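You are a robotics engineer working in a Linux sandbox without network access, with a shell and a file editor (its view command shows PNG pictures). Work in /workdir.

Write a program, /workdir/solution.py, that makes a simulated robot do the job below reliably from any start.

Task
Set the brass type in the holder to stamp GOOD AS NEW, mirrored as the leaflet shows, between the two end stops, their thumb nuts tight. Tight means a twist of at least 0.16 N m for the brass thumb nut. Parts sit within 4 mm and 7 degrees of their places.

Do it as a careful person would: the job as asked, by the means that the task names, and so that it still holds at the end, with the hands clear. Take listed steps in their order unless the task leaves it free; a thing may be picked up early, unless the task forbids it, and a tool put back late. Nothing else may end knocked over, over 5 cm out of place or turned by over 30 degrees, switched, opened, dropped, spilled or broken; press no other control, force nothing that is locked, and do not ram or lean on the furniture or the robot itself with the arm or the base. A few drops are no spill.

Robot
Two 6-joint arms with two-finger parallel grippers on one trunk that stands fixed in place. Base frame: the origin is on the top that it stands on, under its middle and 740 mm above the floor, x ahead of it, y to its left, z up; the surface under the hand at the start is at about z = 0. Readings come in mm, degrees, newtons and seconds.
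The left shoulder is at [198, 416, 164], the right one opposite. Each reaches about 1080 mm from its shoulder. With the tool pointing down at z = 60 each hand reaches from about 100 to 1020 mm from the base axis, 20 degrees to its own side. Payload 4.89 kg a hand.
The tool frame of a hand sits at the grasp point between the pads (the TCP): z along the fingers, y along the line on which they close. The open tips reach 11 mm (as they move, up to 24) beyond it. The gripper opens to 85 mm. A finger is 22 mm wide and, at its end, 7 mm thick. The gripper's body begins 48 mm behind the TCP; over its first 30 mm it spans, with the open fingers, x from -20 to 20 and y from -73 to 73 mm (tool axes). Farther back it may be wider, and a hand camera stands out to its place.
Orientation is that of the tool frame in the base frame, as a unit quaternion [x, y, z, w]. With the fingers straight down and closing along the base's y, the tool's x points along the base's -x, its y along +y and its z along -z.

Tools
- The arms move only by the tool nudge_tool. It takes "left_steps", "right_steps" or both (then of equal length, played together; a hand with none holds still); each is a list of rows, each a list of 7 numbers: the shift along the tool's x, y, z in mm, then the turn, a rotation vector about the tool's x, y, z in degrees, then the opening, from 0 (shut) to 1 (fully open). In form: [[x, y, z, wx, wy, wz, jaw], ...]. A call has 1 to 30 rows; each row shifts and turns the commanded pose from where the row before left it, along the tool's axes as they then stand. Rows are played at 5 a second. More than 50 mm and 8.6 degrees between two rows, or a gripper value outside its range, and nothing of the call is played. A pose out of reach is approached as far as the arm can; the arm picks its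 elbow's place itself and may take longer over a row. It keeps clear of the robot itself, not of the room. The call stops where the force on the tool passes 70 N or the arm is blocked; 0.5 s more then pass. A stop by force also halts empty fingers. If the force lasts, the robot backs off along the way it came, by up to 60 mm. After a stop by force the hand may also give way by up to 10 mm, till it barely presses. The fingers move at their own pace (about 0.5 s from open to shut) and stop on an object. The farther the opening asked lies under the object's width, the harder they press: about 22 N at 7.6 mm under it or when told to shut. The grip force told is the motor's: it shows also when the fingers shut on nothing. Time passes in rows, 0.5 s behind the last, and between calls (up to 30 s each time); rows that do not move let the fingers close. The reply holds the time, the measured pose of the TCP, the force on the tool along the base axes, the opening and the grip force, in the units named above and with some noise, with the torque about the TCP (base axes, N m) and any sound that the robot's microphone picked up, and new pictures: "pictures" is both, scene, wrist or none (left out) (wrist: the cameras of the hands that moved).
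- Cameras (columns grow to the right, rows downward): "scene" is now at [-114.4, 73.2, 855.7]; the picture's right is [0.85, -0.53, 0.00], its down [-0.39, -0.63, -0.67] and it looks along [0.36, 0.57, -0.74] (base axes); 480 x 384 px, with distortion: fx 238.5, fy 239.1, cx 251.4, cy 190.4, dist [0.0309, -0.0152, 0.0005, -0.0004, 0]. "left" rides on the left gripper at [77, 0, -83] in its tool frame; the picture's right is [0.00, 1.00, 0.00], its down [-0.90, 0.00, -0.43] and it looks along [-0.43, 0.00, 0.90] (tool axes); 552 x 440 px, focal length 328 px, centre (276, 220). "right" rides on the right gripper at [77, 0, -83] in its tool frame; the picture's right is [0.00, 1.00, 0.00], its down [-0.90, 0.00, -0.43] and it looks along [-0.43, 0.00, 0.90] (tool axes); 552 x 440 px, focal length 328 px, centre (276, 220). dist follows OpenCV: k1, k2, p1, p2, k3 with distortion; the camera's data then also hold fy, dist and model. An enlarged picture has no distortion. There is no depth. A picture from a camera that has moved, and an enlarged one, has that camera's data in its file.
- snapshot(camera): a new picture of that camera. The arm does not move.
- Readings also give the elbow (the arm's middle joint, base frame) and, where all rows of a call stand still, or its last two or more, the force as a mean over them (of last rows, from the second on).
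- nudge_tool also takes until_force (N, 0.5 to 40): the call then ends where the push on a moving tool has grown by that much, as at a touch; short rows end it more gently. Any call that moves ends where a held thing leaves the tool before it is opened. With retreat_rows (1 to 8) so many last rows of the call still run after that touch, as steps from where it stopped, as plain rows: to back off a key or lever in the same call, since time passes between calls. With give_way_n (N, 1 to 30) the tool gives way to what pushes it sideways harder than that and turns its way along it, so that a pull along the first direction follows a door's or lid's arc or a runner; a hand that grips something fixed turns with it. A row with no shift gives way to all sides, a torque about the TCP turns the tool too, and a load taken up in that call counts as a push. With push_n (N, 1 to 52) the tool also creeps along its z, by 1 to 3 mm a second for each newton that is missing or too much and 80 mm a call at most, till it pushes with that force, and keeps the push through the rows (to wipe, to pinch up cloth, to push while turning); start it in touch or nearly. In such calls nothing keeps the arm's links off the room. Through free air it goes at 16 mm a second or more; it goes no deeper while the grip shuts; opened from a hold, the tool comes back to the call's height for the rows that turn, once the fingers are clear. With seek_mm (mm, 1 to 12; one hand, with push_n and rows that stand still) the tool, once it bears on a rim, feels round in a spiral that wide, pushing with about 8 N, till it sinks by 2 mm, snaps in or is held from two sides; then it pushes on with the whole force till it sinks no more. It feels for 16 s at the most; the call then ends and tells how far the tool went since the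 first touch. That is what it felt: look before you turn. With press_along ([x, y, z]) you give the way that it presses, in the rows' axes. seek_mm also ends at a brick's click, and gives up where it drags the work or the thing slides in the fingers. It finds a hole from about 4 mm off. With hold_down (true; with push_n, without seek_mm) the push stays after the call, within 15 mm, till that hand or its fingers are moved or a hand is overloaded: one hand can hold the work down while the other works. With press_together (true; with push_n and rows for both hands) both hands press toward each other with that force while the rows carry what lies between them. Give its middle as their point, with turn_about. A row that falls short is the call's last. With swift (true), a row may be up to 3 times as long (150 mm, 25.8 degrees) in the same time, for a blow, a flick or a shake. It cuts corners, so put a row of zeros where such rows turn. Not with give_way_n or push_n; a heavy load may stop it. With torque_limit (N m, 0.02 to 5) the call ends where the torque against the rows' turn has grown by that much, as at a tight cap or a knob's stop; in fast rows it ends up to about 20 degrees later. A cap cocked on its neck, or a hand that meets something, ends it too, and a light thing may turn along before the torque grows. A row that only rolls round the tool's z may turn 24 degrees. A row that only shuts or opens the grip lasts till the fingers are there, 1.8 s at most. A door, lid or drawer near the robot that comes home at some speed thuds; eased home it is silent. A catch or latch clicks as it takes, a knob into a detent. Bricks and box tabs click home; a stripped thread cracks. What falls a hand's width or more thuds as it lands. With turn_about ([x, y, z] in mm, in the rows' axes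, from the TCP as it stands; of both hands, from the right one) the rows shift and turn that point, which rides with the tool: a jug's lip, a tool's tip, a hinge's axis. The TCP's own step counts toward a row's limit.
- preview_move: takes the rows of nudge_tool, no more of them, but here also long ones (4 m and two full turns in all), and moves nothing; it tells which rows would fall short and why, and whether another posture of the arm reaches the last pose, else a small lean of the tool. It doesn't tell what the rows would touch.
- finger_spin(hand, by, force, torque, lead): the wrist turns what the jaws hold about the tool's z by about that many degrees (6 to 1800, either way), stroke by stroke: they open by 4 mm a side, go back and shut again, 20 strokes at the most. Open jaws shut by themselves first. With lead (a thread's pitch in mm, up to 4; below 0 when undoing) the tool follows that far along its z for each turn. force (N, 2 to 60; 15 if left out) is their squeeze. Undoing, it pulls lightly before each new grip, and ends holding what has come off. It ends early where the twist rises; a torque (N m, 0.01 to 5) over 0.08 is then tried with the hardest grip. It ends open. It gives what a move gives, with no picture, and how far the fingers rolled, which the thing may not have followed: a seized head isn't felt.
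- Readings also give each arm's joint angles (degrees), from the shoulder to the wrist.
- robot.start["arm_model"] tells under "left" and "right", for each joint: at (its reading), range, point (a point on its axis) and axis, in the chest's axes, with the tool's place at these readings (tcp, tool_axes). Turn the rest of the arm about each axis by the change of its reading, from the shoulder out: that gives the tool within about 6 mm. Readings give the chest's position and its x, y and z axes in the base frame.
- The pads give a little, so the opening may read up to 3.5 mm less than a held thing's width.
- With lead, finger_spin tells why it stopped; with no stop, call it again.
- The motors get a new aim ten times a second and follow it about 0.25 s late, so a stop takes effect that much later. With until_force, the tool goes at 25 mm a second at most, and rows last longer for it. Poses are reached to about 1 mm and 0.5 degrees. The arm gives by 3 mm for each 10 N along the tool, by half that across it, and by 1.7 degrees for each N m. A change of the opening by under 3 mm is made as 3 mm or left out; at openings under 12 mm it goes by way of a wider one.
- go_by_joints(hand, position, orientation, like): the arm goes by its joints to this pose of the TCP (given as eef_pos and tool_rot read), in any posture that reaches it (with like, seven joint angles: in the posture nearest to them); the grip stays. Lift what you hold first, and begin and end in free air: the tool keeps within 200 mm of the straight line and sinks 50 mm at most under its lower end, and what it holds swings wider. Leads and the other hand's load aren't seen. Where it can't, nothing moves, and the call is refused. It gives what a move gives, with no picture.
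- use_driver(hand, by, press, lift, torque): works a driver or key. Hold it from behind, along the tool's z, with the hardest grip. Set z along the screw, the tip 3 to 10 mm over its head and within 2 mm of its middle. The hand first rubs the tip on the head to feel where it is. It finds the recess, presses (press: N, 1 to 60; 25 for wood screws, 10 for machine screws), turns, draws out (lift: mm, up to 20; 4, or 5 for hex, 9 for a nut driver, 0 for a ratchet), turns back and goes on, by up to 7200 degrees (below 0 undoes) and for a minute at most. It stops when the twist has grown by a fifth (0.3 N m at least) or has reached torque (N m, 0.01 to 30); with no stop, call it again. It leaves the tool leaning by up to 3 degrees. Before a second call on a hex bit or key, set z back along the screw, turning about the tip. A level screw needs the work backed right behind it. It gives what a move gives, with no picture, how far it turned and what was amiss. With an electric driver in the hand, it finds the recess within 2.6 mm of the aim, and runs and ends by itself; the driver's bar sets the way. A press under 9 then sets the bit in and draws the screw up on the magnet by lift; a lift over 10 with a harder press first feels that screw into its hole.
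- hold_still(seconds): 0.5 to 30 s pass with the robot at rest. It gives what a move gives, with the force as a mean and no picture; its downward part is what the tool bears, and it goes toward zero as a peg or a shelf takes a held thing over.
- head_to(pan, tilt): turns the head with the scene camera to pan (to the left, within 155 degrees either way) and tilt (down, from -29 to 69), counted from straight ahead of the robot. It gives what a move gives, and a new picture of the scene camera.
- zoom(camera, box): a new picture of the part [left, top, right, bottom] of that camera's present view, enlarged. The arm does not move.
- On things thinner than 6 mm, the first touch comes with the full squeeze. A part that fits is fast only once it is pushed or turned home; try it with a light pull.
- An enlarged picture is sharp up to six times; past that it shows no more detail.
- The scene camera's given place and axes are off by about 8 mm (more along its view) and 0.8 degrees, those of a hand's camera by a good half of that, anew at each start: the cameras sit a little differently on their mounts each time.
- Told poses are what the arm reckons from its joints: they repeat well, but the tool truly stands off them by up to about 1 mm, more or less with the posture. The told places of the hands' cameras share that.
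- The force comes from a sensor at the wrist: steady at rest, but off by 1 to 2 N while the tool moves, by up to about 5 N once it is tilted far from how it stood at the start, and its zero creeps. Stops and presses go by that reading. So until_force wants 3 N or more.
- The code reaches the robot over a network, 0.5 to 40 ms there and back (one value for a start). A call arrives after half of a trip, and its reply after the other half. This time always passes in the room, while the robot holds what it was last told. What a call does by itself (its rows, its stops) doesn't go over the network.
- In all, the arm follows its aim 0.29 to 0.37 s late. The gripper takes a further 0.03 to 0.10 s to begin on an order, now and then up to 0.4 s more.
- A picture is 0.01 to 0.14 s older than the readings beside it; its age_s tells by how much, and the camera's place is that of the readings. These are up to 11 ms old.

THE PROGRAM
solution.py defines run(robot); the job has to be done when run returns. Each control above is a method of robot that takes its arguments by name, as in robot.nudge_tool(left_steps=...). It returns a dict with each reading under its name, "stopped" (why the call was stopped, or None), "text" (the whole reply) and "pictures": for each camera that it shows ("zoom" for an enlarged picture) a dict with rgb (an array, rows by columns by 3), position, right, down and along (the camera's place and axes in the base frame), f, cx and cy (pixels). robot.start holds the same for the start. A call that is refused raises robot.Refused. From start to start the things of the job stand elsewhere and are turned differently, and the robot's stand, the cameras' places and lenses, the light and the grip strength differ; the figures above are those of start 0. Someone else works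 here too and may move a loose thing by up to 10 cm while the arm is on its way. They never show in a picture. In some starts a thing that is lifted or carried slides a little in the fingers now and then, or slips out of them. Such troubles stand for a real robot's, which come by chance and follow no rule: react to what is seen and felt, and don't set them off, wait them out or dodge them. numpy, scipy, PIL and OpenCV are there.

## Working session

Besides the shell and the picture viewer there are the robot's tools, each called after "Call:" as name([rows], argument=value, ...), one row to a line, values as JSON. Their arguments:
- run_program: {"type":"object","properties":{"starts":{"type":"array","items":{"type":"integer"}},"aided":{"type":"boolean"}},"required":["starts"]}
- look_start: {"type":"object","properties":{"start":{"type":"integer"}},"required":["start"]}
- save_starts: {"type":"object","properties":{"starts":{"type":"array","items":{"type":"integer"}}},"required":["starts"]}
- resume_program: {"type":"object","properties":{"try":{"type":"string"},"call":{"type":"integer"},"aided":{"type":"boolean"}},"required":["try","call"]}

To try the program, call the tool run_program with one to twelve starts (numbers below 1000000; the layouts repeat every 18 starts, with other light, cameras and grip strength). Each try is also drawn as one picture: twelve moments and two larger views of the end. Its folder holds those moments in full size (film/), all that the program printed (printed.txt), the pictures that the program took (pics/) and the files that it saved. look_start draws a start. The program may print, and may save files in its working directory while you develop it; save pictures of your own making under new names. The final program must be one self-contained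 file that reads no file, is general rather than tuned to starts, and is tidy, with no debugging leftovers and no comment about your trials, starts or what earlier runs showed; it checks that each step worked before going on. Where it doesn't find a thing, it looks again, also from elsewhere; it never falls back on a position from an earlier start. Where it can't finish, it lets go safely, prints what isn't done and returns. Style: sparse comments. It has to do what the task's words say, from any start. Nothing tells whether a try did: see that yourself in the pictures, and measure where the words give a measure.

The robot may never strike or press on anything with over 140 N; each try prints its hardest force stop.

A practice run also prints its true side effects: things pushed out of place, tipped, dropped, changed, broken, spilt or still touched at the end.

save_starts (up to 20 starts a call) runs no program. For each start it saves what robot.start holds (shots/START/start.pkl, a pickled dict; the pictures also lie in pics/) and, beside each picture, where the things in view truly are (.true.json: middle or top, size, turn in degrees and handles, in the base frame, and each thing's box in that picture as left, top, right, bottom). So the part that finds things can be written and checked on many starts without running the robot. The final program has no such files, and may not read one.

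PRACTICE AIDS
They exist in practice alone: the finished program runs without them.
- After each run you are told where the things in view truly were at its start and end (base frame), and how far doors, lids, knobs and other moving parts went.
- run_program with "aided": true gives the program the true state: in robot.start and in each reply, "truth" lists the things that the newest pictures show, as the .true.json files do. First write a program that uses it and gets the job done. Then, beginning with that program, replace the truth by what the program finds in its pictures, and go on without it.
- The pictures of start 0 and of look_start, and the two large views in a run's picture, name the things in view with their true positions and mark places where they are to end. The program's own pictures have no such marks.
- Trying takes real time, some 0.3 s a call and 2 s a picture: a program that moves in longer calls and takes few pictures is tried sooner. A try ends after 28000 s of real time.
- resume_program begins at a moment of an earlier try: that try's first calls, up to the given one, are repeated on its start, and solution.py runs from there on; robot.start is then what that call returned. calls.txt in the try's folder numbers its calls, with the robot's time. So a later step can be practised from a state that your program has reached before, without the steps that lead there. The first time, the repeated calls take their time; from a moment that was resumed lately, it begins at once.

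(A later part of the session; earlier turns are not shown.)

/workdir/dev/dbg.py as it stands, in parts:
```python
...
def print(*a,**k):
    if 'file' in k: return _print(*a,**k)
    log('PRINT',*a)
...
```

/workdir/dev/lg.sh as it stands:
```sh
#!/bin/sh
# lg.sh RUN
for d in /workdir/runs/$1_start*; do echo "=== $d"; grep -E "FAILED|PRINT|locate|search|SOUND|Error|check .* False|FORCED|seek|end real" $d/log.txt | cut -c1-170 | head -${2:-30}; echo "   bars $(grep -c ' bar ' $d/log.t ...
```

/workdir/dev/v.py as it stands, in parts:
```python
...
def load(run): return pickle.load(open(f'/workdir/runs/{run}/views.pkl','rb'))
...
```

Call:
run_program(starts=[3,8,14,17,19,20,23,25,27,30,31])

```text
start 3: the simulator could not run this start; take another

start 8: the program ran to its end; ended at 967 s after 535 calls; force stops 0; side effects: none; picture: runs/018_start8/film.png
truly, at the start (base frame, mm): letter g type middle [315.0, 336.0, 20.0], turned -93.0 degrees; letter o type middle [235.0, -172.0, 20.0], turned -100.0 degrees; letter o type middle [372.0, 386.0, 20.0], turned -93.0 degrees; letter d type middle [297.0, -129.0, 20.0], turned -100.0 degrees; blank type space middle [119.0, 250.0, 10.0], turned -124.0 degrees; letter a type middle [264.0, 393.0, 20.0], turned -93.0 degrees; letter s type middle [341.0, -191.0, 20.0], turned -100.0 degrees; blank type space middle [330.0, 98.0, 10.0], turned -71.0 degrees; letter n type middle [261.0, 339.0, 20.0], turned -93.0 degrees; letter e type middle [288.0, -182.0, 20.0], turned -100.0 degrees; letter w type middle [305.0, 403.0, 20.0], turned 138.0 degrees; black end stop middle [427.0, -2.0, 6.0], turned -112.0 degrees; black end stop middle [419.0, 176.0, 6.0], turned 100.0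 degrees; brass thumb nut middle [356.0, 180.0, 6.0], turned -10.0 degrees; brass thumb nut middle [406.0, 119.0, 6.0], turned -77.0 degrees; leaflet middle [585.0, 139.0, 133.0], turned -90.0 degrees
truly, at the end (base frame, mm): letter g type middle [259.0, 14.0, 34.0], turned -90.0 degrees; letter o type middle [259.0, 34.0, 34.0], turned -90.0 degrees; letter o type middle [259.0, 54.0, 34.0], turned 90.0 degrees; letter d type middle [259.0, 74.0, 34.0], turned -90.0 degrees; blank type space middle [259.0, 133.0, 32.0], turned -89.0 degrees; letter a type middle [259.0, 103.0, 34.0], turned -90.0 degrees; letter s type middle [259.0, 120.0, 34.0], turned -90.0 degrees; blank type space middle [259.0, 89.0, 32.0], turned -90.0 degrees; letter n type middle [259.0, 147.0, 34.0], turned -89.0 degrees; letter e type middle [259.0, 163.0, 34.0], turned -90.0 degrees; letter w type middle [259.0, 183.0, 34.0], turned -90.0 degrees; black end stop middle [260.0, -20.0, 28.0], turned -90.0 degrees; black end stop middle [259.0, 221.0, 28.0], turned 90.0 degrees; brass thumb nut middle [259.0, 233.0, 38.0], turned 36.0 degrees; brass thumb nut middle [259.0, -33.0, 38.0], turned 70.0 degrees; letter m type middle [244.0, -119.0, 20.0], turned -100.0 degrees

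start 14: the program ran to its end; ended at 989 s after 518 calls; force stops 0; side effects: none; picture: runs/018_start14/film.png
truly, at the start (base frame, mm): letter g type middle [176.0, 841.0, 20.0], turned -82.0 degrees; letter o type middle [215.0, 316.0, 20.0], turned -94.0 degrees; letter o type middle [222.0, 902.0, 20.0], turned -82.0 degrees; letter d type middle [273.0, 366.0, 20.0], turned -94.0 degrees; blank type space middle [176.0, 687.0, 10.0], turned 67.0 degrees; letter a type middle [115.0, 887.0, 20.0], turned -82.0 degrees; letter s type middle [323.0, 308.0, 20.0], turned -94.0 degrees; blank type space middle [345.0, 686.0, 10.0], turned 121.0 degrees; letter n type middle [122.0, 834.0, 20.0], turned -82.0 degrees; letter e type middle [281.0, 325.0, 20.0], turned -51.0 degrees; letter w type middle [168.0, 895.0, 20.0], turned -82.0 degrees; black end stop middle [398.0, 728.0, 6.0], turned 113.0 degrees; brass thumb nut middle [391.0, 570.0, 6.0], turned -113.0 degrees; brass thumb nut middle [330.0, 600.0, 6.0], turned -52.0 degrees; letter i type middle [229.0, 849.0, 20.0], turned -82.0 degrees; type board middle [199.0, 872.0, 6.0], turned -82.0 degrees
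truly, at the end (base frame, mm): letter g type middle [259.0, 514.0, 34.0], turned -90.0 degrees; letter o type middle [259.0, 554.0, 34.0], turned -90.0 degrees; letter o type middle [259.0, 534.0, 34.0], turned -90.0 degrees; letter d type middle [259.0, 573.0, 34.0], turned -90.0 degrees; blank type space middle [259.0, 589.0, 32.0], turned 90.0 degrees; letter a type middle [259.0, 603.0, 34.0], turned -90.0 degrees; letter s type middle [259.0, 619.0, 34.0], turned -90.0 degrees; blank type space middle [259.0, 632.0, 32.0], turned 90.0 degrees; black end stop middle [259.0, 480.0, 27.0], turned -90.0 degrees; black end stop middle [259.0, 721.0, 27.0], turned 90.0 degrees; brass thumb nut middle [259.0, 733.0, 38.0], turned 33.0 degrees; type board middle [298.0, 337.0, 6.0], turned -94.0 degrees; leaflet middle [569.0, 677.0, 133.0], turned -86.0 degrees; dark heel lift middle [319.0, 206.0, 5.0], turned -80.0 degrees; cracked heel lift middle [229.0, 206.0, 5.0], turned -78.0 degrees; type board middle [199.0, 872.0, 6.0], turned -82.0 degrees

start 17: the program ran to its end; ended at 1029 s after 545 calls; force stops 0; side effects: none; picture: runs/018_start17/film.png
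truly, at the start (base frame, mm): letter g type middle [238.0, 343.0, 20.0], turned 0.0 degrees; letter o type middle [245.0, -193.0, 20.0], turned -83.0 degrees; letter o type middle [270.0, 403.0, 20.0], turned -63.0 degrees; letter d type middle [292.0, -133.0, 20.0], turned -83.0 degrees; letter s type middle [352.0, -181.0, 20.0], turned -83.0 degrees; letter n type middle [199.0, 305.0, 20.0], turned -63.0 degrees; letter e type middle [299.0, -187.0, 20.0], turned -83.0 degrees; letter w type middle [223.0, 378.0, 20.0], turned -63.0 degrees; black end stop middle [427.0, 110.0, 6.0], turned -73.0 degrees; black end stop middle [342.0, 194.0, 6.0], turned 77.0 degrees; brass thumb nut middle [331.0, 61.0, 6.0], turned -110.0 degrees; brass thumb nut middle [346.0, 109.0, 6.0], turned 112.0 degrees; leaflet middle [582.0, 143.0, 133.0], turned -89.0 degrees; black rubber heel tip middle [409.0, -379.0, 5.0], turned -90.0 degrees; type board middle [322.0, -157.0, 6.0], turned -83.0 degrees; leaflet middle [583.0, -540.0, 133.0], turned -90.0 degrees
truly, at the end (base frame, mm): letter g type middle [259.0, 14.0, 34.0], turned -90.0 degrees; letter o type middle [259.0, 34.0, 34.0], turned -90.0 degrees; letter o type middle [259.0, 54.0, 34.0], turned -90.0 degrees; letter d type middle [259.0, 73.0, 34.0], turned -90.0 degrees; blank type space middle [259.0, 131.0, 32.0], turned 90.0 degrees; letter a type middle [259.0, 102.0, 34.0], turned -90.0 degrees; letter s type middle [259.0, 118.0, 34.0], turned -90.0 degrees; blank type space middle [259.0, 88.0, 32.0], turned 90.0 degrees; letter n type middle [259.0, 145.0, 34.0], turned -90.0 degrees; letter e type middle [259.0, 161.0, 34.0], turned -90.0 degrees; letter w type middle [259.0, 181.0, 34.0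], turned -90.0 degrees; black end stop middle [259.0, 220.0, 28.0], turned 90.0 degrees; black end stop middle [259.0, -20.0, 27.0], turned -90.0 degrees; brass thumb nut middle [259.0, 233.0, 38.0], turned -41.0 degrees; brass thumb nut middle [259.0, -33.0, 38.0], turned -118.0 degrees; letter l type middle [400.0, -120.0, 20.0], turned -83.0 degrees

start 19: the program ran to its end; ended at 1142 s after 667 calls; force stops 0; side effects: none; picture: runs/018_start19/film.png
truly, at the start (base frame, mm): letter g type middle [321.0, 410.0, 20.0], turned -78.0 degrees; letter o type middle [193.0, -152.0, 20.0], turned -84.0 degrees; letter o type middle [363.0, 474.0, 20.0], turned -78.0 degrees; letter d type middle [260.0, -104.0, 20.0], turned -66.0 degrees; letter s type middle [301.0, -140.0, 20.0], turned -84.0 degrees; letter n type middle [282.0, 406.0, 20.0], turned -82.0 degrees; letter e type middle [247.0, -146.0, 20.0], turned -84.0 degrees; letter w type middle [310.0, 463.0, 20.0], turned -78.0 degrees; black end stop middle [453.0, -13.0, 6.0], turned 9.0 degrees; black end stop middle [401.0, 225.0, 6.0], turned 116.0 degrees; brass thumb nut middle [448.0, 104.0, 6.0], turned -82.0 degrees; brass thumb nut middle [391.0, 74.0, 6.0], turned 97.0 degrees; leaflet middle [607.0, 228.0, 133.0], turned -93.0 degrees; type board middle [342.0, 442.0, 6.0], turned -78.0 degrees; dark heel lift middle [369.0, -244.0, 5.0], turned -80.0 degrees; black rubber heel tip middle [459.0, -329.0, 5.0], turned -90.0 degrees
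truly, at the end (base frame, mm): letter g type middle [309.0, 64.0, 34.0], turned -90.0 degrees; letter o type middle [309.0, 84.0, 34.0], turned -90.0 degrees; letter o type middle [309.0, 104.0, 34.0], turned 90.0 degrees; letter d type middle [309.0, 123.0, 34.0], turned -90.0 degrees; blank type space middle [309.0, 181.0, 32.0], turned -90.0 degrees; letter a type middle [309.0, 152.0, 34.0], turned -90.0 degrees; letter s type middle [309.0, 168.0, 34.0], turned -90.0 degrees; blank type space middle [309.0, 138.0, 32.0], turned -90.0 degrees; letter n type middle [309.0, 196.0, 34.0], turned -90.0 degrees; letter w type middle [309.0, 232.0, 34.0], turned -90.0 degrees; black end stop middle [309.0, 30.0, 28.0], turned -90.0 degrees; black end stop middle [309.0, 271.0, 28.0], turned 90.0 degrees; brass thumb nut middle [309.0, 17.0, 38.0], turned 1.0 degrees; brass thumb nut middle [309.0, 283.0, 38.0], turned -5.0 degrees; letter l type middle [348.0, -80.0, 20.0], turned -84.0 degrees; leaflet middle [607.0, 228.0, 133.0], turned -93.0 degrees

start 20: the program ran to its end; ended at 868 s after 477 calls; force stops 0; side effects: none; picture: runs/018_start20/film.png
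truly, at the start (base frame, mm): letter g type middle [275.0, 330.0, 20.0], turned -87.0 degrees; letter o type middle [187.0, -163.0, 20.0], turned -36.0 degrees; letter o type middle [326.0, 387.0, 20.0], turned -87.0 degrees; letter d type middle [249.0, -105.0, 20.0], turned -99.0 degrees; blank type space middle [410.0, 131.0, 10.0], turned 6.0 degrees; letter a type middle [218.0, 381.0, 20.0], turned -87.0 degrees; letter s type middle [295.0, -167.0, 20.0], turned -99.0 degrees; blank type space middle [396.0, 43.0, 10.0], turned -168.0 degrees; letter n type middle [221.0, 327.0, 20.0], turned -87.0 degrees; letter e type middle [241.0, -158.0, 20.0], turned -99.0 degrees; letter w type middle [272.0, 384.0, 20.0], turned -87.0 degrees; black end stop middle [358.0, -17.0, 6.0], turned 18.0 degrees; black end stop middle [397.0, 227.0, 6.0], turned 66.0 degrees; brass thumb nut middle [346.0, 58.0, 6.0], turned 28.0 degrees; brass thumb nut middle [332.0, 152.0, 6.0], turned -83.0 degrees; leaflet middle [583.0, 100.0, 133.0], turned -90.0 degrees
truly, at the end (base frame, mm): letter g type middle [259.0, 14.0, 34.0], turned -90.0 degrees; letter o type middle [259.0, 53.0, 34.0], turned 90.0 degrees; letter o type middle [259.0, 33.0, 34.0], turned -90.0 degrees; letter d type middle [259.0, 72.0, 34.0], turned -90.0 degrees; blank type space middle [259.0, 88.0, 32.0], turned 90.0 degrees; letter a type middle [259.0, 103.0, 34.0], turned -90.0 degrees; letter s type middle [259.0, 118.0, 34.0], turned -90.0 degrees; blank type space middle [259.0, 131.0, 32.0], turned -90.0 degrees; letter n type middle [259.0, 146.0, 34.0], turned -90.0 degrees; letter e type middle [259.0, 161.0, 34.0], turned -90.0 degrees; letter w type middle [259.0, 181.0, 34.0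], turned -90.0 degrees; black end stop middle [258.0, -21.0, 28.0], turned -90.0 degrees; black end stop middle [259.0, 220.0, 28.0], turned 90.0 degrees; brass thumb nut middle [259.0, 233.0, 38.0], turned 80.0 degrees; brass thumb nut middle [259.0, -33.0, 38.0], turned -1.0 degrees; letter l type middle [356.0, -122.0, 20.0], turned -99.0 degrees

start 23: the program ran to its end; ended at 959 s after 541 calls; force stops 0; side effects: none; picture: runs/018_start23/film.png
truly, at the start (base frame, mm): letter g type middle [324.0, 355.0, 20.0], turned -92.0 degrees; letter o type middle [281.0, -210.0, 20.0], turned -88.0 degrees; letter o type middle [374.0, 392.0, 20.0], turned -88.0 degrees; letter d type middle [333.0, -153.0, 20.0], turned -88.0 degrees; blank type space middle [124.0, 250.0, 10.0], turned -112.0 degrees; letter a type middle [257.0, 397.0, 20.0], turned 107.0 degrees; letter s type middle [389.0, -205.0, 20.0], turned -88.0 degrees; blank type space middle [148.0, -160.0, 10.0], turned 100.0 degrees; letter n type middle [268.0, 334.0, 20.0], turned -88.0 degrees; letter e type middle [335.0, -207.0, 20.0], turned -88.0 degrees; letter w type middle [320.0, 390.0, 20.0], turned -88.0 degrees; black end stop middle [432.0, 1.0, 6.0], turned -120.0 degrees; black end stop middle [450.0, 200.0, 6.0], turned 105.0 degrees; brass thumb nut middle [433.0, 73.0, 6.0], turned -87.0 degrees; brass thumb nut middle [396.0, 183.0, 6.0], turned -50.0 degrees; leaflet middle [596.0, 126.0, 133.0], turned -88.0 degrees
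truly, at the end (base frame, mm): letter g type middle [309.0, 15.0, 34.0], turned -90.0 degrees; letter o type middle [309.0, 55.0, 34.0], turned -90.0 degrees; letter o type middle [309.0, 34.0, 34.0], turned 90.0 degrees; letter d type middle [309.0, 74.0, 34.0], turned -90.0 degrees; blank type space middle [309.0, 132.0, 32.0], turned -90.0 degrees; letter a type middle [309.0, 103.0, 34.0], turned -90.0 degrees; letter s type middle [309.0, 119.0, 34.0], turned -90.0 degrees; blank type space middle [309.0, 89.0, 32.0], turned 90.0 degrees; letter n type middle [309.0, 146.0, 34.0], turned -90.0 degrees; letter e type middle [309.0, 161.0, 34.0], turned -90.0 degrees; letter w type middle [309.0, 181.0, 34.0], turned -90.0 degrees; black end stop middle [308.0, -20.0, 28.0], turned -90.0 degrees; black end stop middle [309.0, 221.0, 28.0], turned 90.0 degrees; brass thumb nut middle [309.0, -33.0, 38.0], turned -9.0 degrees; brass thumb nut middle [309.0, 233.0, 38.0], turned -4.0 degrees; letter l type middle [441.0, -149.0, 20.0], turned -88.0 degrees

start 25: the program ran to its end; ended at 955 s after 514 calls; force stops 0; side effects: none; picture: runs/018_start25/film.png
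truly, at the start (base frame, mm): letter g type middle [280.0, 382.0, 20.0], turned -87.0 degrees; letter o type middle [156.0, -157.0, 20.0], turned -91.0 degrees; letter o type middle [331.0, 439.0, 20.0], turned -87.0 degrees; letter d type middle [223.0, -86.0, 20.0], turned -36.0 degrees; letter a type middle [223.0, 433.0, 20.0], turned -87.0 degrees; letter s type middle [272.0, -149.0, 20.0], turned 0.0 degrees; blank type space middle [405.0, 69.0, 10.0], turned 170.0 degrees; letter n type middle [226.0, 379.0, 20.0], turned -87.0 degrees; letter e type middle [210.0, -157.0, 20.0], turned -91.0 degrees; letter w type middle [277.0, 436.0, 20.0], turned -87.0 degrees; black end stop middle [431.0, 4.0, 6.0], turned -113.0 degrees; black end stop middle [382.0, 273.0, 6.0], turned 76.0 degrees; brass thumb nut middle [418.0, 142.0, 6.0], turned 155.0 degrees; brass thumb nut middle [412.0, 207.0, 6.0], turned -65.0 degrees; leaflet middle [568.0, 138.0, 133.0], turned -92.0 degrees; type board middle [305.0, 411.0, 6.0], turned -87.0 degrees
truly, at the end (base frame, mm): letter g type middle [309.0, 65.0, 34.0], turned -90.0 degrees; letter o type middle [309.0, 104.0, 34.0], turned -90.0 degrees; letter o type middle [309.0, 84.0, 34.0], turned -90.0 degrees; letter d type middle [309.0, 124.0, 34.0], turned -90.0 degrees; blank type space middle [309.0, 182.0, 32.0], turned -90.0 degrees; letter a type middle [309.0, 153.0, 34.0], turned -90.0 degrees; letter s type middle [310.0, 169.0, 34.0], turned -90.0 degrees; blank type space middle [309.0, 139.0, 32.0], turned -90.0 degrees; letter n type middle [309.0, 196.0, 34.0], turned -90.0 degrees; letter e type middle [309.0, 212.0, 34.0], turned -90.0 degrees; letter w type middle [309.0, 231.0, 34.0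], turned -90.0 degrees; black end stop middle [309.0, 30.0, 28.0], turned -90.0 degrees; black end stop middle [309.0, 271.0, 28.0], turned 90.0 degrees; brass thumb nut middle [309.0, 283.0, 38.0], turned -148.0 degrees; brass thumb nut middle [309.0, 17.0, 38.0], turned 6.0 degrees; leaflet middle [568.0, 138.0, 133.0], turned -92.0 degrees

start 27: the simulator could not run this start; take another

start 30: the program ran to its end; ended at 874 s after 484 calls; force stops 0; side effects: none; picture: runs/018_start30/film.png
truly, at the start (base frame, mm): letter g type middle [298.0, 370.0, 20.0], turned -82.0 degrees; letter o type middle [249.0, -176.0, 20.0], turned -83.0 degrees; letter o type middle [344.0, 431.0, 20.0], turned -82.0 degrees; letter d type middle [296.0, -116.0, 20.0], turned -83.0 degrees; letter s type middle [356.0, -164.0, 20.0], turned -83.0 degrees; blank type space middle [337.0, -252.0, 10.0], turned 143.0 degrees; letter n type middle [244.0, 363.0, 20.0], turned -82.0 degrees; letter e type middle [286.0, -156.0, 20.0], turned -178.0 degrees; letter w type middle [291.0, 423.0, 20.0], turned -82.0 degrees; black end stop middle [420.0, 4.0, 6.0], turned 1.0 degrees; black end stop middle [395.0, 219.0, 6.0], turned -177.0 degrees; brass thumb nut middle [423.0, 103.0, 6.0], turned -83.0 degrees; brass thumb nut middle [389.0, 150.0, 6.0], turned 100.0 degrees; leaflet middle [590.0, 92.0, 133.0], turned -95.0 degrees; type board middle [326.0, -140.0, 6.0], turned -83.0 degrees; dark heel lift middle [369.0, -294.0, 5.0], turned -80.0 degrees
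truly, at the end (base frame, mm): letter g type middle [309.0, 14.0, 34.0], turned -90.0 degrees; letter o type middle [309.0, 34.0, 34.0], turned -90.0 degrees; letter o type middle [309.0, 54.0, 34.0], turned 90.0 degrees; letter d type middle [309.0, 73.0, 34.0], turned -90.0 degrees; blank type space middle [309.0, 131.0, 32.0], turned -90.0 degrees; letter a type middle [309.0, 102.0, 34.0], turned -90.0 degrees; letter s type middle [310.0, 118.0, 34.0], turned -90.0 degrees; blank type space middle [309.0, 88.0, 32.0], turned 90.0 degrees; letter n type middle [309.0, 145.0, 34.0], turned -90.0 degrees; letter e type middle [309.0, 160.0, 34.0], turned -90.0 degrees; letter w type middle [309.0, 180.0, 34.0], turned -90.0 degrees; black end stop middle [309.0, -20.0, 28.0], turned -90.0 degrees; black end stop middle [309.0, 221.0, 28.0], turned 90.0 degrees; brass thumb nut middle [309.0, 233.0, 38.0], turned -41.0 degrees; brass thumb nut middle [309.0, -33.0, 38.0], turned 172.0 degrees; letter l type middle [403.0, -104.0, 20.0], turned -83.0 degrees

start 31: the program ran to its end; ended at 1098 s after 653 calls; force stops 0; side effects: none; picture: runs/018_start31/film.png
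truly, at the start (base frame, mm): letter g type middle [268.0, 343.0, 20.0], turned -1.0 degrees; letter o type middle [224.0, -176.0, 20.0], turned -99.0 degrees; letter o type middle [303.0, 394.0, 20.0], turned 29.0 degrees; letter d type middle [287.0, -131.0, 20.0], turned -99.0 degrees; blank type space middle [350.0, 264.0, 10.0], turned 138.0 degrees; letter a type middle [197.0, 399.0, 20.0], turned -84.0 degrees; letter s type middle [331.0, -193.0, 20.0], turned -99.0 degrees; blank type space middle [210.0, -281.0, 20.0], turned 50.0 degrees; letter n type middle [221.0, 342.0, 20.0], turned -92.0 degrees; letter e type middle [278.0, -184.0, 20.0], turned -99.0 degrees; letter w type middle [251.0, 405.0, 20.0], turned -84.0 degrees; black end stop middle [341.0, 8.0, 6.0], turned 176.0 degrees; black end stop middle [422.0, 172.0, 6.0], turned -176.0 degrees; brass thumb nut middle [331.0, 171.0, 6.0], turned -68.0 degrees; brass thumb nut middle [369.0, 91.0, 6.0], turned -8.0 degrees; leaflet middle [576.0, 70.0, 133.0], turned -88.0 degrees
truly, at the end (base frame, mm): letter g type middle [259.0, 15.0, 34.0], turned -90.0 degrees; letter o type middle [259.0, 34.0, 34.0], turned -90.0 degrees; letter o type middle [259.0, 55.0, 34.0], turned 90.0 degrees; letter d type middle [259.0, 74.0, 34.0], turned -90.0 degrees; blank type space middle [259.0, 89.0, 32.0], turned -90.0 degrees; letter a type middle [259.0, 103.0, 34.0], turned -90.0 degrees; letter s type middle [259.0, 119.0, 34.0], turned -90.0 degrees; blank type space middle [259.0, 132.0, 32.0], turned 90.0 degrees; letter n type middle [259.0, 146.0, 34.0], turned -90.0 degrees; letter e type middle [259.0, 161.0, 34.0], turned -90.0 degrees; letter w type middle [259.0, 181.0, 34.0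], turned -90.0 degrees; black end stop middle [259.0, -21.0, 27.0], turned -90.0 degrees; black end stop middle [259.0, 221.0, 27.0], turned 90.0 degrees; brass thumb nut middle [259.0, 233.0, 38.0], turned -18.0 degrees; brass thumb nut middle [259.0, -33.0, 38.0], turned 60.0 degrees; letter m type middle [233.0, -122.0, 20.0], turned -99.0 degrees
```

```bash
cd /workdir/dev; ./lg.sh 018 24
```

```text
=== /workdir/runs/018_start14
 989 end real 2784.6 111
   bars 1 detours 2
=== /workdir/runs/018_start17
1028 PRINT the last look does not show the stop in its place
1028 end real 2970.4 113
   bars 0 detours 6
=== /workdir/runs/018_start19
 106 FAILED take the nut has been moved
 106 PRINT the nut has been moved
 120 PRINT the nut slipped out of the fingers
 128 search nut [331.4  44.9  72.7] -> nut(360.3,3.8,5.8|-216 h11 s1.00)
 629 PRINT the E slipped out of the fingers
 673 locate v102-105 [ 368.3 -237.    14. ] E(379.0,-238.0,10.6|-50 h22 s0.00) tilt 74
 728 locate v106-109 [ 279.1 -327.4   14. ] E(283.0,-321.0,11.1|56 h18 s0.05) tilt 96
 755 locate v110-113 [310.5  19.1  35. ] E(309.8,15.9,35.7|-187 h29 s0.26) tilt 78
 787 locate v114-117 [353.1   3.8  14. ] E(361.1,4.7,5.3|-137 h23 s0.17) tilt 101
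 836 search E [ 246.9 -145.8   66.9] -> E(250.8,-138.5,19.6|9 h23 s1.00)
1141 PRINT the last look does not show the stop in its place
1141 end real 3056.7 164
   bars 0 detours 0
=== /workdir/runs/018_start20
 868 end real 2739.7 98
   bars 2 detours 0
=== /workdir/runs/018_start23
  84 PRINT the stop slipped out of the fingers
  93 search stop [432.1   1.1  67.4] -> stop(433.9,1.1,5.5|-29 h11 s1.00)
 474 PRINT the A slipped out of the fingers
 495 search A [258.3 397.2  65.9] -> A(265.8,392.3,19.3|-168 h23 s1.00)
 959 end real 2869.6 120
   bars 0 detours 0
=== /workdir/runs/018_start25
 955 PRINT the last look does not show the stop in its place
 955 end real 2740.4 105
   bars 3 detours 3
=== /workdir/runs/018_start27
 488 FAILED plan no hand gets at the A at [197. 465.  20.]
 526 PRINT no hand gets at the A at [197. 465.  20.]
 526 FAILED plan no hand gets at the A at [197. 465.  20.]
 560 PRINT no hand gets at the A at [197. 465.  20.]
 560 FAILED plan no hand gets at the A at [197. 465.  20.]
 595 PRINT no hand gets at the A at [197. 465.  20.]
 595 FAILED plan no hand gets at the A at [197. 465.  20.]
   bars 5 detours 5
=== /workdir/runs/018_start3
 317 PRINT the G slipped out of the fingers
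 354 locate v54-57 [210.7 307.3  14. ] G(212.4,307.9,10.8|-29 h23 s0.83) tilt 180
 354 locate v54-57 [210.7 307.3  14. ] space(212.4,307.9,16.6|-11 h12 s0.58) tilt 90
 354 locate v54-57 [210.7 307.3  14. ] nut(212.3,308.5,15.0|-52 h15 s0.19) tilt 11
 354 search G [197.4 165.6  67.5] -> G(212.4,307.9,10.8|-29 h23 s1.00)
   bars 2 detours 4
=== /workdir/runs/018_start30
 873 end real 2753.5 104
   bars 0 detours 0
=== /workdir/runs/018_start31
 702 locate v86-88 [ 210.3 -281.8   10.5] space(209.9,-280.8,20.0|-220 h19 s0.78) tilt 179
 702 locate v86-88 [ 210.3 -281.8   10.5] nut(209.8,-280.2,20.3|-127 h23 s0.37) tilt 89
 702 search space [ 211.8 -279.8   10.6] -> space(209.9,-280.8,20.0|-220 h19 s1.00)
1098 end real 2986.9 124
   bars 8 detours 9
=== /workdir/runs/018_start8
 492 PRINT the S slipped out of the fingers
 517 search S [ 340.9 -191.2   66.3] -> S(340.7,-186.2,19.9|-14 h23 s1.00)
 967 PRINT the last look does not show the space in its place
 967 end real 2908.2 117
   bars 0 detours 2
```

```bash
cd /workdir/runs; ls -la 018_start3 018_start27 | head -40; tail -30 018_start3/log.txt | cut -c1-220; echo; tail -60 018_start27/log.txt | cut -c1-260
```

```text
018_start27:
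total 156
drwxr-xr-x  4 agent agent  4096 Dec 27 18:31 .
drwxr-xr-x 53 agent agent  4096 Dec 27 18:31 ..
drwxr-xr-x  2 agent agent 24576 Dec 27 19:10 .link
-rw-r--r--  1 agent agent  6730 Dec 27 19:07 log.txt
drwxr-xr-x  2 agent agent 12288 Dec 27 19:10 pics
-rw-r--r--  1 agent agent     0 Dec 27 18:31 printed.txt
-rw-r--r--  1 agent agent 98306 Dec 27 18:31 solution.py

018_start3:
total 140
drwxr-xr-x  4 agent agent  4096 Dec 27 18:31 .
drwxr-xr-x 53 agent agent  4096 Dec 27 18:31 ..
drwxr-xr-x  2 agent agent 20480 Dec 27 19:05 .link
-rw-r--r--  1 agent agent  6873 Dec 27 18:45 log.txt
drwxr-xr-x  2 agent agent  4096 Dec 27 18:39 pics
-rw-r--r--  1 agent agent     0 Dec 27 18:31 printed.txt
-rw-r--r--  1 agent agent 98306 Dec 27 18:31 solution.py
 486 check v71 True O(259.1,34.8,33.8|-0 h23 s0.97) [-0.   1.   0.3  0.  -0.  -0.2]
 486 == step 4O
 486 plan right  (303.0,421.8,44.3|261,0.0) 33.0 -> (258.3,56.6,58.3|270,0.0) 
 489 look v72 O(302.6,419.3,19.5|-9 h23 s0.84) -> O(303.3,419.4,20.2|-9 h23 s1.03)
 489 plan right  (303.7,421.9,44.3|261,0.0) 33.0 -> (258.3,56.6,58.3|270,0.0) 
 495 took v73 20.7 [ 3.3  0.  24.7] s0.97 [-0.1  0.3  0.5]
 500 held [ 3.3  0.  24.1] s0.76 [-0.1  0.  -0.6 -0.   0.4  0. ]
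 500 holder v74 [259.   99.6   0. ] -0.1 share 0.98 [-0.2 -0.   0.2  0. ]
 507 lower 0.8 [0.1 0.  0.8] [-0.3  0.7  0.9]
 511 released (258.7,57.8,59.0|270,-0.6)
 513 check v75 True O(258.7,54.7,33.9|-0 h23 s0.91) [-0.2  0.8  0.4  0.  -0.  -0.4]
 513 == step 5D
 513 plan right  (204.9,-128.4,44.3|265,0.0) 33.0 -> (258.4,76.7,58.3|270,0.0) 
 515 look v76 D(204.6,-131.9,20.3|-5 h23 s1.06) -> D(205.7,-132.2,20.4|-5 h23 s1.05)
 515 plan right  (206.0,-128.7,44.3|265,0.0) 33.0 -> (258.4,76.7,58.3|270,0.0) 
 521 took v77 20.7 [ 3.8  0.  25.1] s0.97 [0.3 0.2 0.2]
 525 held [ 3.7 -0.  24.5] s0.71 [-0.  -0.  -0.6  0.   0.1 -0. ]
 525 holder v78 [259.3  99.6   0. ] -0.1 share 0.98 [ 0.3 -0.   0.3 -0. ]
 533 lower 0.6 [ 0.1 -0.3  0.6] [0.1 0.7 0.7]
 536 released (259.5,77.5,59.2|-90,-0.6)
 539 check v79 True D(259.6,73.9,33.8|-0 h23 s0.97) [ 0.3  0.8  0.3  0.   0.  -0.1]
 539 == step 6space
 539 plan right  (468.5,66.4,36.3|196,0.0) 33.0 -> (258.4,94.9,58.3|270,0.0) 
 542 look v80 space(462.2,64.7,9.3|-74 h19 s0.82) -> space(462.0,65.4,9.0|-74 h19 s0.84)
 542 plan right  (468.3,67.1,36.3|196,0.0) 33.0 -> (258.4,94.9,58.3|270,0.0) 
 548 took v81 20.7 [ 6.5 -0.  27.1] s0.97 [-0.  -0.1 -0.2]
 552 held [ 6.6 -0.1 27.4] s0.80 [ 0.1 -0.1  0.2  0.  -1.1 -0. ]
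 552 holder v82 [259.4  99.6   0. ] -0.1 share 1.00 [ 0.   0.   0.3 -0. ]
 565 lower -0.0 [ 0.3 -0.1 -0. ] [-0.2  0.3  0.9]
 588 released (259.2,95.2,59.3|-90,1.5)

 345 held [-2.  -0.  24.3] s0.77 [-0.  -0.  -0.7 -0.   0.1  0. ]
 345 holder v50 [309.1 149.4   0. ] -0.0 share 1.00 [ 0.1 -0.   0.3 -0. ]
 352 lower 0.9 [0.1 0.1 0.9] [0.  0.3 0.3]
 356 released (308.6,86.0,58.9|90,-0.5)
 358 check v51 True O(308.9,83.2,33.6|0 h23 s0.94) [-0.2 -0.5  0.1 -0.   0.   0. ]
 358 == step 4O
 358 plan left  (254.7,-122.6,48.9|6,-0.0) 27.0 -> (388.8,224.8,40.8|270,0.0) DETOUR
 364 look v52 O(254.7,-122.6,19.6|-84 h23 s0.86) -> O(254.0,-123.2,20.0|-85 h23 s0.98)
 364 plan left  (254.0,-123.2,49.3|5,0.0) 27.0 -> (388.8,224.8,40.8|270,-0.0) DETOUR
 370 took v53 20.8 [ 0.2  0.  29.6] s0.92 [ 0.   0.2 -0. ]
 392 released (389.0,224.3,41.6|270,0.1)
 393 plan left  (388.9,221.6,36.3|270,0.0) 33.0 -> (308.9,106.7,58.3|90,0.0) 
 394 look v55 O(389.0,224.1,11.5|-180 h23 s1.00) -> O(388.9,224.4,11.7|-180 h23 s1.02)
 394 plan left  (388.9,221.9,36.3|270,0.0) 33.0 -> (308.9,106.7,58.3|90,0.0) 
 400 took v56 21.1 [-1.9  0.  24.2] s0.90 [ 0.3 -0.1  0.3]
 409 held [-1.8 -0.  23.6] s0.66 [ 0.1 -0.  -0.6 -0.   0.3  0. ]
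 409 holder v57 [309.  149.4   0. ] -0.0 share 0.98 [-0.1  0.   0.2 -0. ]
 416 lower 0.8 [-0.3  0.3  0.8] [-0.1  0.8  0.7]
 419 released (309.7,105.9,58.2|90,0.1)
 421 check v58 True O(309.7,103.3,33.7|-0 h23 s0.92) [ 0.7 -0.5  0.2  0.  -0.  -0.4]
 421 == step 5D
 421 plan left  (313.2,-83.6,44.3|90,0.0) 33.0 -> (308.9,126.8,58.3|90,0.0) 
 423 look v59 D(313.2,-87.1,20.0|0 h23 s0.84) -> D(312.9,-87.9,20.2|0 h23 s0.91)
 423 plan left  (312.9,-84.4,44.3|90,0.0) 33.0 -> (308.9,126.8,58.3|90,0.0) 
 428 took v60 20.8 [-3.4  0.  24.9] s0.87 [ 0.  -0.2  0.5]
 432 held [-2.7 -0.1 23.8] s0.72 [ 0.7 -0.1 -1.1 -0.   0.   0. ]
 432 holder v61 [309.2 149.4   0. ] -0.0 share 0.94 [ 0.2 -0.   0.3  0. ]
 439 lower 1.2 [ 0.2 -0.4  1.2] [-1.   0.6  0.4]
 442 released (309.9,125.0,59.2|90,-0.1)
 444 check v62 True D(309.5,122.3,33.5|-0 h23 s0.91) [ 0.2 -0.7 -0.   0.  -0.  -0.1]
 444 == step 6space
 444 plan left  (368.1,158.6,36.3|150,0.0) 33.0 -> (308.9,145.0,58.3|90,0.0) 
 447 look v63 space(373.7,155.4,9.0|60 h19 s0.78) -> space(373.9,155.1,8.9|59 h19 s0.91)
 447 plan left  (368.3,158.4,36.3|149,0.0) 33.0 -> (308.9,145.0,58.3|90,0.0) 
 453 took v64 20.8 [-6.9 -0.  26.9] s0.97 [-0.3  0.2 -0.1]
 457 held [-7.1 -0.  27.6] s0.57 [-0.2 -0.   0.7  0.   0.4 -0. ]
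 457 holder v65 [309.2 149.4   0. ] -0.0 share 1.00 [-0.   0.   0.3 -0. ]
 464 lower -0.7 [ 0.2  0.3 -0.7] [-0.5  0.8  0.6]
 467 released (308.8,145.8,59.1|90,-0.8)
 469 check v66 True space(309.0,138.3,30.4|0 h19 s0.71) [-0.2  0.2 -1.1 -0.  -0.   0. ]
 469 == step 7A
 469 plan right  (196.7,468.8,44.3|-81,0.0) 33.0 -> (308.9,157.1,58.3|-90,0.0) 
 482 parked left
 486 bar right (196.7,468.8,44.3|-81,0.0)
 486 plan right  (196.7,468.8,44.3|99,0.0) 33.0 -> (308.9,157.1,58.3|90,0.0) 
 486 bar right (196.7,468.8,44.3|99,0.0)
 486 plan right  (197.3,464.9,47.1|9,-0.0) 29.0 -> (388.8,199.8,38.9|270,-0.0) DETOUR
 486 bar right (197.3,464.9,47.1|9,-0.0)
 486 plan right  (198.7,456.0,44.4|99,20.0) 27.0 -> (388.8,208.8,36.2|270,20.0) DETOUR
 488 bar right (198.7,456.0,44.4|99,20.0)
 488 plan right  (199.1,453.9,43.5|-81,-25.0) 27.0 -> (388.8,188.7,35.3|270,-25.0) DETOUR
 488 bar right (199.1,453.9,43.5|-81,-25.0)
 488 FAILED plan no hand gets at the A at [197. 465.  20.]
 512 parked right
 526 PRINT no hand gets at the A at [197. 465.  20.]
 526 FAILED plan no hand gets at the A at [197. 465.  20.]
 560 PRINT no hand gets at the A at [197. 465.  20.]
 560 FAILED plan no hand gets at the A at [197. 465.  20.]
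 595 PRINT no hand gets at the A at [197. 465.  20.]
 595 FAILED plan no hand gets at the A at [197. 465.  20.]
```

```bash
cd /workdir; ls shots; ls shots/9 shots/9/pics; python3 - <<'E'
import json,glob
for f in sorted(glob.glob('/workdir/shots/9/pics/*.true.json')):
    d=json.load(open(f))
    print(f)
    for t in (d if isinstance(d,list) else d.get('things',d)):
        print('  ',{k:v for k,v in t.items() if k not in('box','handles')})
E
head -30 runs/018_start27/log.txt | cut -c1-700
```

```text
0
1
10
11
12
13
14
15
16
17
2
3
4
5
6
7
8
9
shots/9:
pics
start.pkl

shots/9/pics:
000_left.json
000_left.png
000_left.true.json
000_right.json
000_right.png
000_right.true.json
000_scene.json
000_scene.png
000_scene.true.json
/workdir/shots/9/pics/000_left.true.json
   {'name': 'letter o type', 'centre': [254.0, -122.0, 20.0], 'size': [20.0, 21.0, 23.0], 'yaw': 5.0, 'tilt': 0, 'foot_top_z': [8.0, 31.0]}
   {'name': 'letter d type', 'centre': [313.0, -87.0, 20.0], 'size': [18.0, 21.0, 23.0], 'yaw': -90.0, 'tilt': 0, 'foot_top_z': [8.0, 31.0]}
   {'name': 'blank type space', 'centre': [236.0, 311.0, 10.0], 'size': [12.0, 21.0, 19.0], 'yaw': 1.0, 'tilt': 0, 'foot_top_z': [0.0, 19.0]}
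   {'name': 'letter s type', 'centre': [367.0, -141.0, 20.0], 'size': [14.0, 21.0, 23.0], 'yaw': -90.0, 'tilt': 0, 'foot_top_z': [8.0, 31.0]}
   {'name': 'blank type space', 'centre': [373.0, 156.0, 10.0], 'size': [12.0, 21.0, 19.0], 'yaw': -31.0, 'tilt': 0, 'foot_top_z': [0.0, 19.0]}
   {'name': 'letter e type', 'centre': [313.0, -141.0, 20.0], 'size': [15.0, 21.0, 23.0], 'yaw': -90.0, 'tilt': 0, 'foot_top_z': [8.0, 31.0]}
   {'name': 'black end stop', 'centre': [452.0, 75.0, 6.0], 'size': [50.0, 21.0, 11.0], 'yaw': -76.0, 'tilt': 0, 'foot_top_z': [0.0, 11.0]}
   {'name': 'black end stop', 'centre': [434.0, 251.0, 6.0], 'size': [50.0, 21.0, 11.0], 'yaw': 77.0, 'tilt': 0, 'foot_top_z': [0.0, 11.0]}
   {'name': 'brass thumb nut', 'centre': [396.0, 70.0, 6.0], 'size': [23.0, 22.0, 11.0], 'yaw': -66.0, 'tilt': 0, 'foot_top_z': [0.0, 11.0]}
   {'name': 'brass thumb nut', 'centre': [436.0, 160.0, 6.0], 'size': [23.0, 22.0, 11.0], 'yaw': -118.0, 'tilt': 0, 'foot_top_z': [0.0, 11.0]}
   {'name': 'brown leather sample', 'centre': [339.0, 787.0, 19.0], 'size': [54.0, 119.0, 5.0], 'yaw': -90.0, 'tilt': 0, 'foot_top_z': [16.0, 21.0]}
   {'name': 'black leather sample', 'centre': [322.0, 705.0, 19.0], 'size': [54.0, 152.0, 5.0], 'yaw': -90.0, 'tilt': 0, 'foot_top_z': [16.0, 21.0]}
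   {'name': 'leaflet', 'centre': [597.0, 131.0, 133.0], 'size': [420.0, 193.0, 265.0], 'yaw': -89.0, 'tilt': 0, 'foot_top_z': [0.0, 265.0]}
   {'name': 'grey leather sample', 'centre': [175.0, 787.0, 19.0], 'size': [54.0, 86.0, 5.0], 'yaw': -90.0, 'tilt': 0, 'foot_top_z': [16.0, 21.0]}
   {'name': 'sample board', 'centre': [254.0, 705.0, 8.0], 'size': [232.0, 310.0, 16.0], 'yaw': -90.0, 'tilt': 0, 'foot_top_z': [0.0, 16.0]}
   {'name': 'letter l type', 'centre': [421.0, -86.0, 20.0], 'size': [13.0, 21.0, 23.0], 'yaw': -90.0, 'tilt': 0, 'foot_top_z': [8.0, 31.0]}
/workdir/shots/9/pics/000_right.true.json
   {'name': 'letter o type', 'centre': [254.0, -122.0, 20.0], 'size': [20.0, 21.0, 23.0], 'yaw': 5.0, 'tilt': 0, 'foot_top_z': [8.0, 31.0]}
   {'name': 'letter d type', 'centre': [313.0, -87.0, 20.0], 'size': [18.0, 21.0, 23.0], 'yaw': -90.0, 'tilt': 0, 'foot_top_z': [8.0, 31.0]}
   {'name': 'blank type space', 'centre': [236.0, 311.0, 10.0], 'size': [12.0, 21.0, 19.0], 'yaw': 1.0, 'tilt': 0, 'foot_top_z': [0.0, 19.0]}
   {'name': 'letter s type', 'centre': [367.0, -141.0, 20.0], 'size': [14.0, 21.0, 23.0], 'yaw': -90.0, 'tilt': 0, 'foot_top_z': [8.0, 31.0]}
   {'name': 'blank type space', 'centre': [373.0, 156.0, 10.0], 'size': [12.0, 21.0, 19.0], 'yaw': -31.0, 'tilt': 0, 'foot_top_z': [0.0, 19.0]}
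   {'name': 'letter e type', 'centre': [313.0, -141.0, 20.0], 'size': [15.0, 21.0, 23.0], 'yaw': -90.0, 'tilt': 0, 'foot_top_z': [8.0, 31.0]}
   {'name': 'black end stop', 'centre': [452.0, 75.0, 6.0], 'size': [50.0, 21.0, 11.0], 'yaw': -76.0, 'tilt': 0, 'foot_top_z': [0.0, 11.0]}
   {'name': 'black end stop', 'centre': [434.0, 251.0, 6.0], 'size': [50.0, 21.0, 11.0], 'yaw': 77.0, 'tilt': 0, 'foot_top_z': [0.0, 11.0]}
   {'name': 'brass thumb nut', 'centre': [396.0, 70.0, 6.0], 'size': [23.0, 22.0, 11.0], 'yaw': -66.0, 'tilt': 0, 'foot_top_z': [0.0, 11.0]}
   {'name': 'brass thumb nut', 'centre': [436.0, 160.0, 6.0], 'size': [23.0, 22.0, 11.0], 'yaw': -118.0, 'tilt': 0, 'foot_top_z': [0.0, 11.0]}
   {'name': 'brown leather sample', 'centre': [339.0, 787.0, 19.0], 'size': [54.0, 119.0, 5.0], 'yaw': -90.0, 'tilt': 0, 'foot_top_z': [16.0, 21.0]}
   {'name': 'black leather sample', 'centre': [322.0, 705.0, 19.0], 'size': [54.0, 152.0, 5.0], 'yaw': -90.0, 'tilt': 0, 'foot_top_z': [16.0, 21.0]}
   {'name': 'leaflet', 'centre': [597.0, 131.0, 133.0], 'size': [420.0, 193.0, 265.0], 'yaw': -89.0, 'tilt': 0, 'foot_top_z': [0.0, 265.0]}
   {'name': 'grey leather sample', 'centre': [175.0, 787.0, 19.0], 'size': [54.0, 86.0, 5.0], 'yaw': -90.0, 'tilt': 0, 'foot_top_z': [16.0, 21.0]}
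   {'name': 'sample board', 'centre': [254.0, 705.0, 8.0], 'size': [232.0, 310.0, 16.0], 'yaw': -90.0, 'tilt': 0, 'foot_top_z': [0.0, 16.0]}
   {'name': 'letter l type', 'centre': [421.0, -86.0, 20.0], 'size': [13.0, 21.0, 23.0], 'yaw': -90.0, 'tilt': 0, 'foot_top_z': [8.0, 31.0]}
/workdir/shots/9/pics/000_scene.true.json
   {'name': 'letter o type', 'centre': [254.0, -122.0, 20.0], 'size': [20.0, 21.0, 23.0], 'yaw': 5.0, 'tilt': 0, 'foot_top_z': [8.0, 31.0]}
   {'name': 'letter d type', 'centre': [313.0, -87.0, 20.0], 'size': [18.0, 21.0, 23.0], 'yaw': -90.0, 'tilt': 0, 'foot_top_z': [8.0, 31.0]}
   {'name': 'blank type space', 'centre': [236.0, 311.0, 10.0], 'size': [12.0, 21.0, 19.0], 'yaw': 1.0, 'tilt': 0, 'foot_top_z': [0.0, 19.0]}
   {'name': 'letter s type', 'centre': [367.0, -141.0, 20.0], 'size': [14.0, 21.0, 23.0], 'yaw': -90.0, 'tilt': 0, 'foot_top_z': [8.0, 31.0]}
   {'name': 'blank type space', 'centre': [373.0, 156.0, 10.0], 'size': [12.0, 21.0, 19.0], 'yaw': -31.0, 'tilt': 0, 'foot_top_z': [0.0, 19.0]}
   {'name': 'letter e type', 'centre': [313.0, -141.0, 20.0], 'size': [15.0, 21.0, 23.0], 'yaw': -90.0, 'tilt': 0, 'foot_top_z': [8.0, 31.0]}
   {'name': 'black end stop', 'centre': [452.0, 75.0, 6.0], 'size': [50.0, 21.0, 11.0], 'yaw': -76.0, 'tilt': 0, 'foot_top_z': [0.0, 11.0]}
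   {'name': 'black end stop', 'centre': [434.0, 251.0, 6.0], 'size': [50.0, 21.0, 11.0], 'yaw': 77.0, 'tilt': 0, 'foot_top_z': [0.0, 11.0]}
   {'name': 'brass thumb nut', 'centre': [396.0, 70.0, 6.0], 'size': [23.0, 22.0, 11.0], 'yaw': -66.0, 'tilt': 0, 'foot_top_z': [0.0, 11.0]}
   {'name': 'brass thumb nut', 'centre': [436.0, 160.0, 6.0], 'size': [23.0, 22.0, 11.0], 'yaw': -118.0, 'tilt': 0, 'foot_top_z': [0.0, 11.0]}
   {'name': 'brown leather sample', 'centre': [339.0, 787.0, 19.0], 'size': [54.0, 119.0, 5.0], 'yaw': -90.0, 'tilt': 0, 'foot_top_z': [16.0, 21.0]}
   {'name': 'black leather sample', 'centre': [322.0, 705.0, 19.0], 'size': [54.0, 152.0, 5.0], 'yaw': -90.0, 'tilt': 0, 'foot_top_z': [16.0, 21.0]}
   {'name': 'leaflet', 'centre': [597.0, 131.0, 133.0], 'size': [420.0, 193.0, 265.0], 'yaw': -89.0, 'tilt': 0, 'foot_top_z': [0.0, 265.0]}
   {'name': 'grey leather sample', 'centre': [175.0, 787.0, 19.0], 'size': [54.0, 86.0, 5.0], 'yaw': -90.0, 'tilt': 0, 'foot_top_z': [16.0, 21.0]}
   {'name': 'sample board', 'centre': [254.0, 705.0, 8.0], 'size': [232.0, 310.0, 16.0], 'yaw': -90.0, 'tilt': 0, 'foot_top_z': [0.0, 16.0]}
   {'name': 'letter l type', 'centre': [421.0, -86.0, 20.0], 'size': [13.0, 21.0, 23.0], 'yaw': -90.0, 'tilt': 0, 'foot_top_z': [8.0, 31.0]}
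  11 parked left
  18 mount right [-0.22, 2.38, 2.02, -0.25, -0.13, 0.07] 1.0
  22 holder True [308.9 149.8   0. ] 0.0
  44 parked right
  60 mount left [1.53, 3.25, -2.28, -0.26, 0.04, 0.16] 1.0
  66 survey O(254.7,-122.6,19.6|-84 h23 s0.86)4 M(259.4,-87.7,19.9|0 h23 s0.85)4 D(313.2,-87.1,20.0|0 h23 s0.84)4 E(313.5,-141.6,19.5|0 h23 s0.60)2 S(367.7,-141.0,19.6|0 h23 s0.55)4 L(421.4,-86.4,20.0|1 h23 s0.66)4 space(236.1,310.8,9.1|-89 h19 s0.81)4 nut(436.3,160.0,6.1|36 h11 s0.99)5 nut(396.9,69.8,5.8|12 h11 s0.93)4 stop(434.4,250.5,5.1|-193 h11 s0.83)4 space(373.7,155.4,9.0|60 h19 s0.78)6 stop(452.4,75.3,5.6|15 h11 s0.73)4 W(242.6,454.8,20.1|-157 h23 s1.01)2 A(197.3,464.9,19.7|9 h23 s0.91)1 N(205.9,411.4,19.6|9 h23 s0.88)2 G(259.3,420.0,19.6|9 h23 s1.03)4 O(304.2,481.9,19.7|-171 h23 s0.91)2 I(312.7,428.7,19.5|-170 h23 s0.68)4
  66 == step 0stop
  66 plan left  (434.4,250.5,30.1|257,0.0) 33.0 -> (308.9,29.5,52.1|90,0.0) 
  73 look v36 stop(434.4,250.5,5.1|-193 h11 s0.83) -> stop(434.0,250.8,4.9|-193 h11 s0.93)
  73 plan left  (434.0,250.8,30.1|257,0.0) 33.0 -> (308.9,29.5,52.1|90,0.0) 
  78 took v37 20.8 [-0.1  0.  24.4] s0.98 [ 0.1  0.  -0.5]
  87 held [-0.2  0.  25.2] s0.86 [-0.  -0.  -0.   0.  -0.   0.1]
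  87 holder v38 [309.  149.3   0. ] -0.0 share 0.98 [ 0.1 -0.5  0.1 -0. ]
  95 lower -0.3 [-0.4 -0.5 -0.3] [ 0.2 -0.4  0. ]
  96 released (308.5,28.6,52.3|90,-0.6)
  99 check v39 True stop(308.3,28.6,27.6|1 h11 s0.67) [-0.7 -0.5  0.1  0.  -0.   1.3]
  99 == step 1nut
 100 plan left  (436.3,160.0,26.8|186,0.0) 35.3 -> (309.0,16.5,59.8|-90,0.0) 
 104 look v40 nut(436.3,160.0,6.1|36 h11 s0.99) -> nut(435.4,159.5,6.8|-0 h11 s0.91)
 104 plan left  (435.4,159.5,26.8|180,0.0) 35.3 -> (309.0,16.5,59.8|-90,0.0) 
 109 took v41 23.2 [ 0.  -0.  21.2] s0.88 [ 0.4 -0.   0.5]
 114 held [ 0.4  0.  19.8] s0.94 [ 0.4  0.  -1.4 -0.  -0.6 -0. ]
 114 holder v42 [309.  149.4   0. ] 0.0 share 0.96 [0.  0.1 0.1 0. ]
 118 lower 1.7 [-0.1 -0.5  1.7] [ 0.  -0.4 -0.5]
 256 STOP the twist at the wrist rose to the torque asked for
 264 check v43 True nut(309.1,15.9,39.6|0 h11 s0.94) [ 0.1 -0.2  1.1 -0.   0.  -0. ]
 264 == step 2G
 264 plan right  (258.8,422.9,44.3|-81,0.0) 33.0 -> (308.9,67.4,58.3|-90,0.0) 
 278 parked left
 288 look v44 G(259.3,420.0,19.6|9 h23 s1.03) -> G(258.2,420.4,19.4|9 h23 s0.88)
```

Call:
look_start(start=27)

```text
t: 0.0
left_eef_pos: [339.2, 860.8, 316.6]
left_tool_rot: [0.001, 1.0, 0.001, 0.0]
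left_contact_force: [0.0, 0.0, 0.0]
left_ft_torque: [0.0, 0.0, 0.0]
left_grip_width: 85.1
left_finger_force: 0.2
left_joint angles: [-72.5, 1.8, 0.0, 92.7, 94.5, 90.0, -72.6]
left_elbow: [71.1, 430.0, 589.0]
right_eef_pos: [543.4, -138.8, 281.5]
right_tool_rot: [0.0, 1.0, 0.0, 0.001]
right_contact_force: [0.0, 0.0, 0.0]
right_ft_torque: [0.0, 0.0, 0.0]
right_grip_width: 85.1
right_finger_force: 0.1
right_joint angles: [16.3, 7.5, 0.0, 91.6, 99.1, 90.0, 16.3]
right_elbow: [111.0, -397.9, 585.1]
chest position: [-0.1, -0.0, 163.8]
chest axes: [[1.0, -0.0002, 0.0], [0.0002, 1.0, 0.0], [0.0, 0.0, 1.0]]
head pan, tilt: [18.2, 62.5]
pictures: runs/019_start27/pics/000_scene.png, runs/019_start27/pics/000_right.png, runs/019_start27/pics/000_left.png
```

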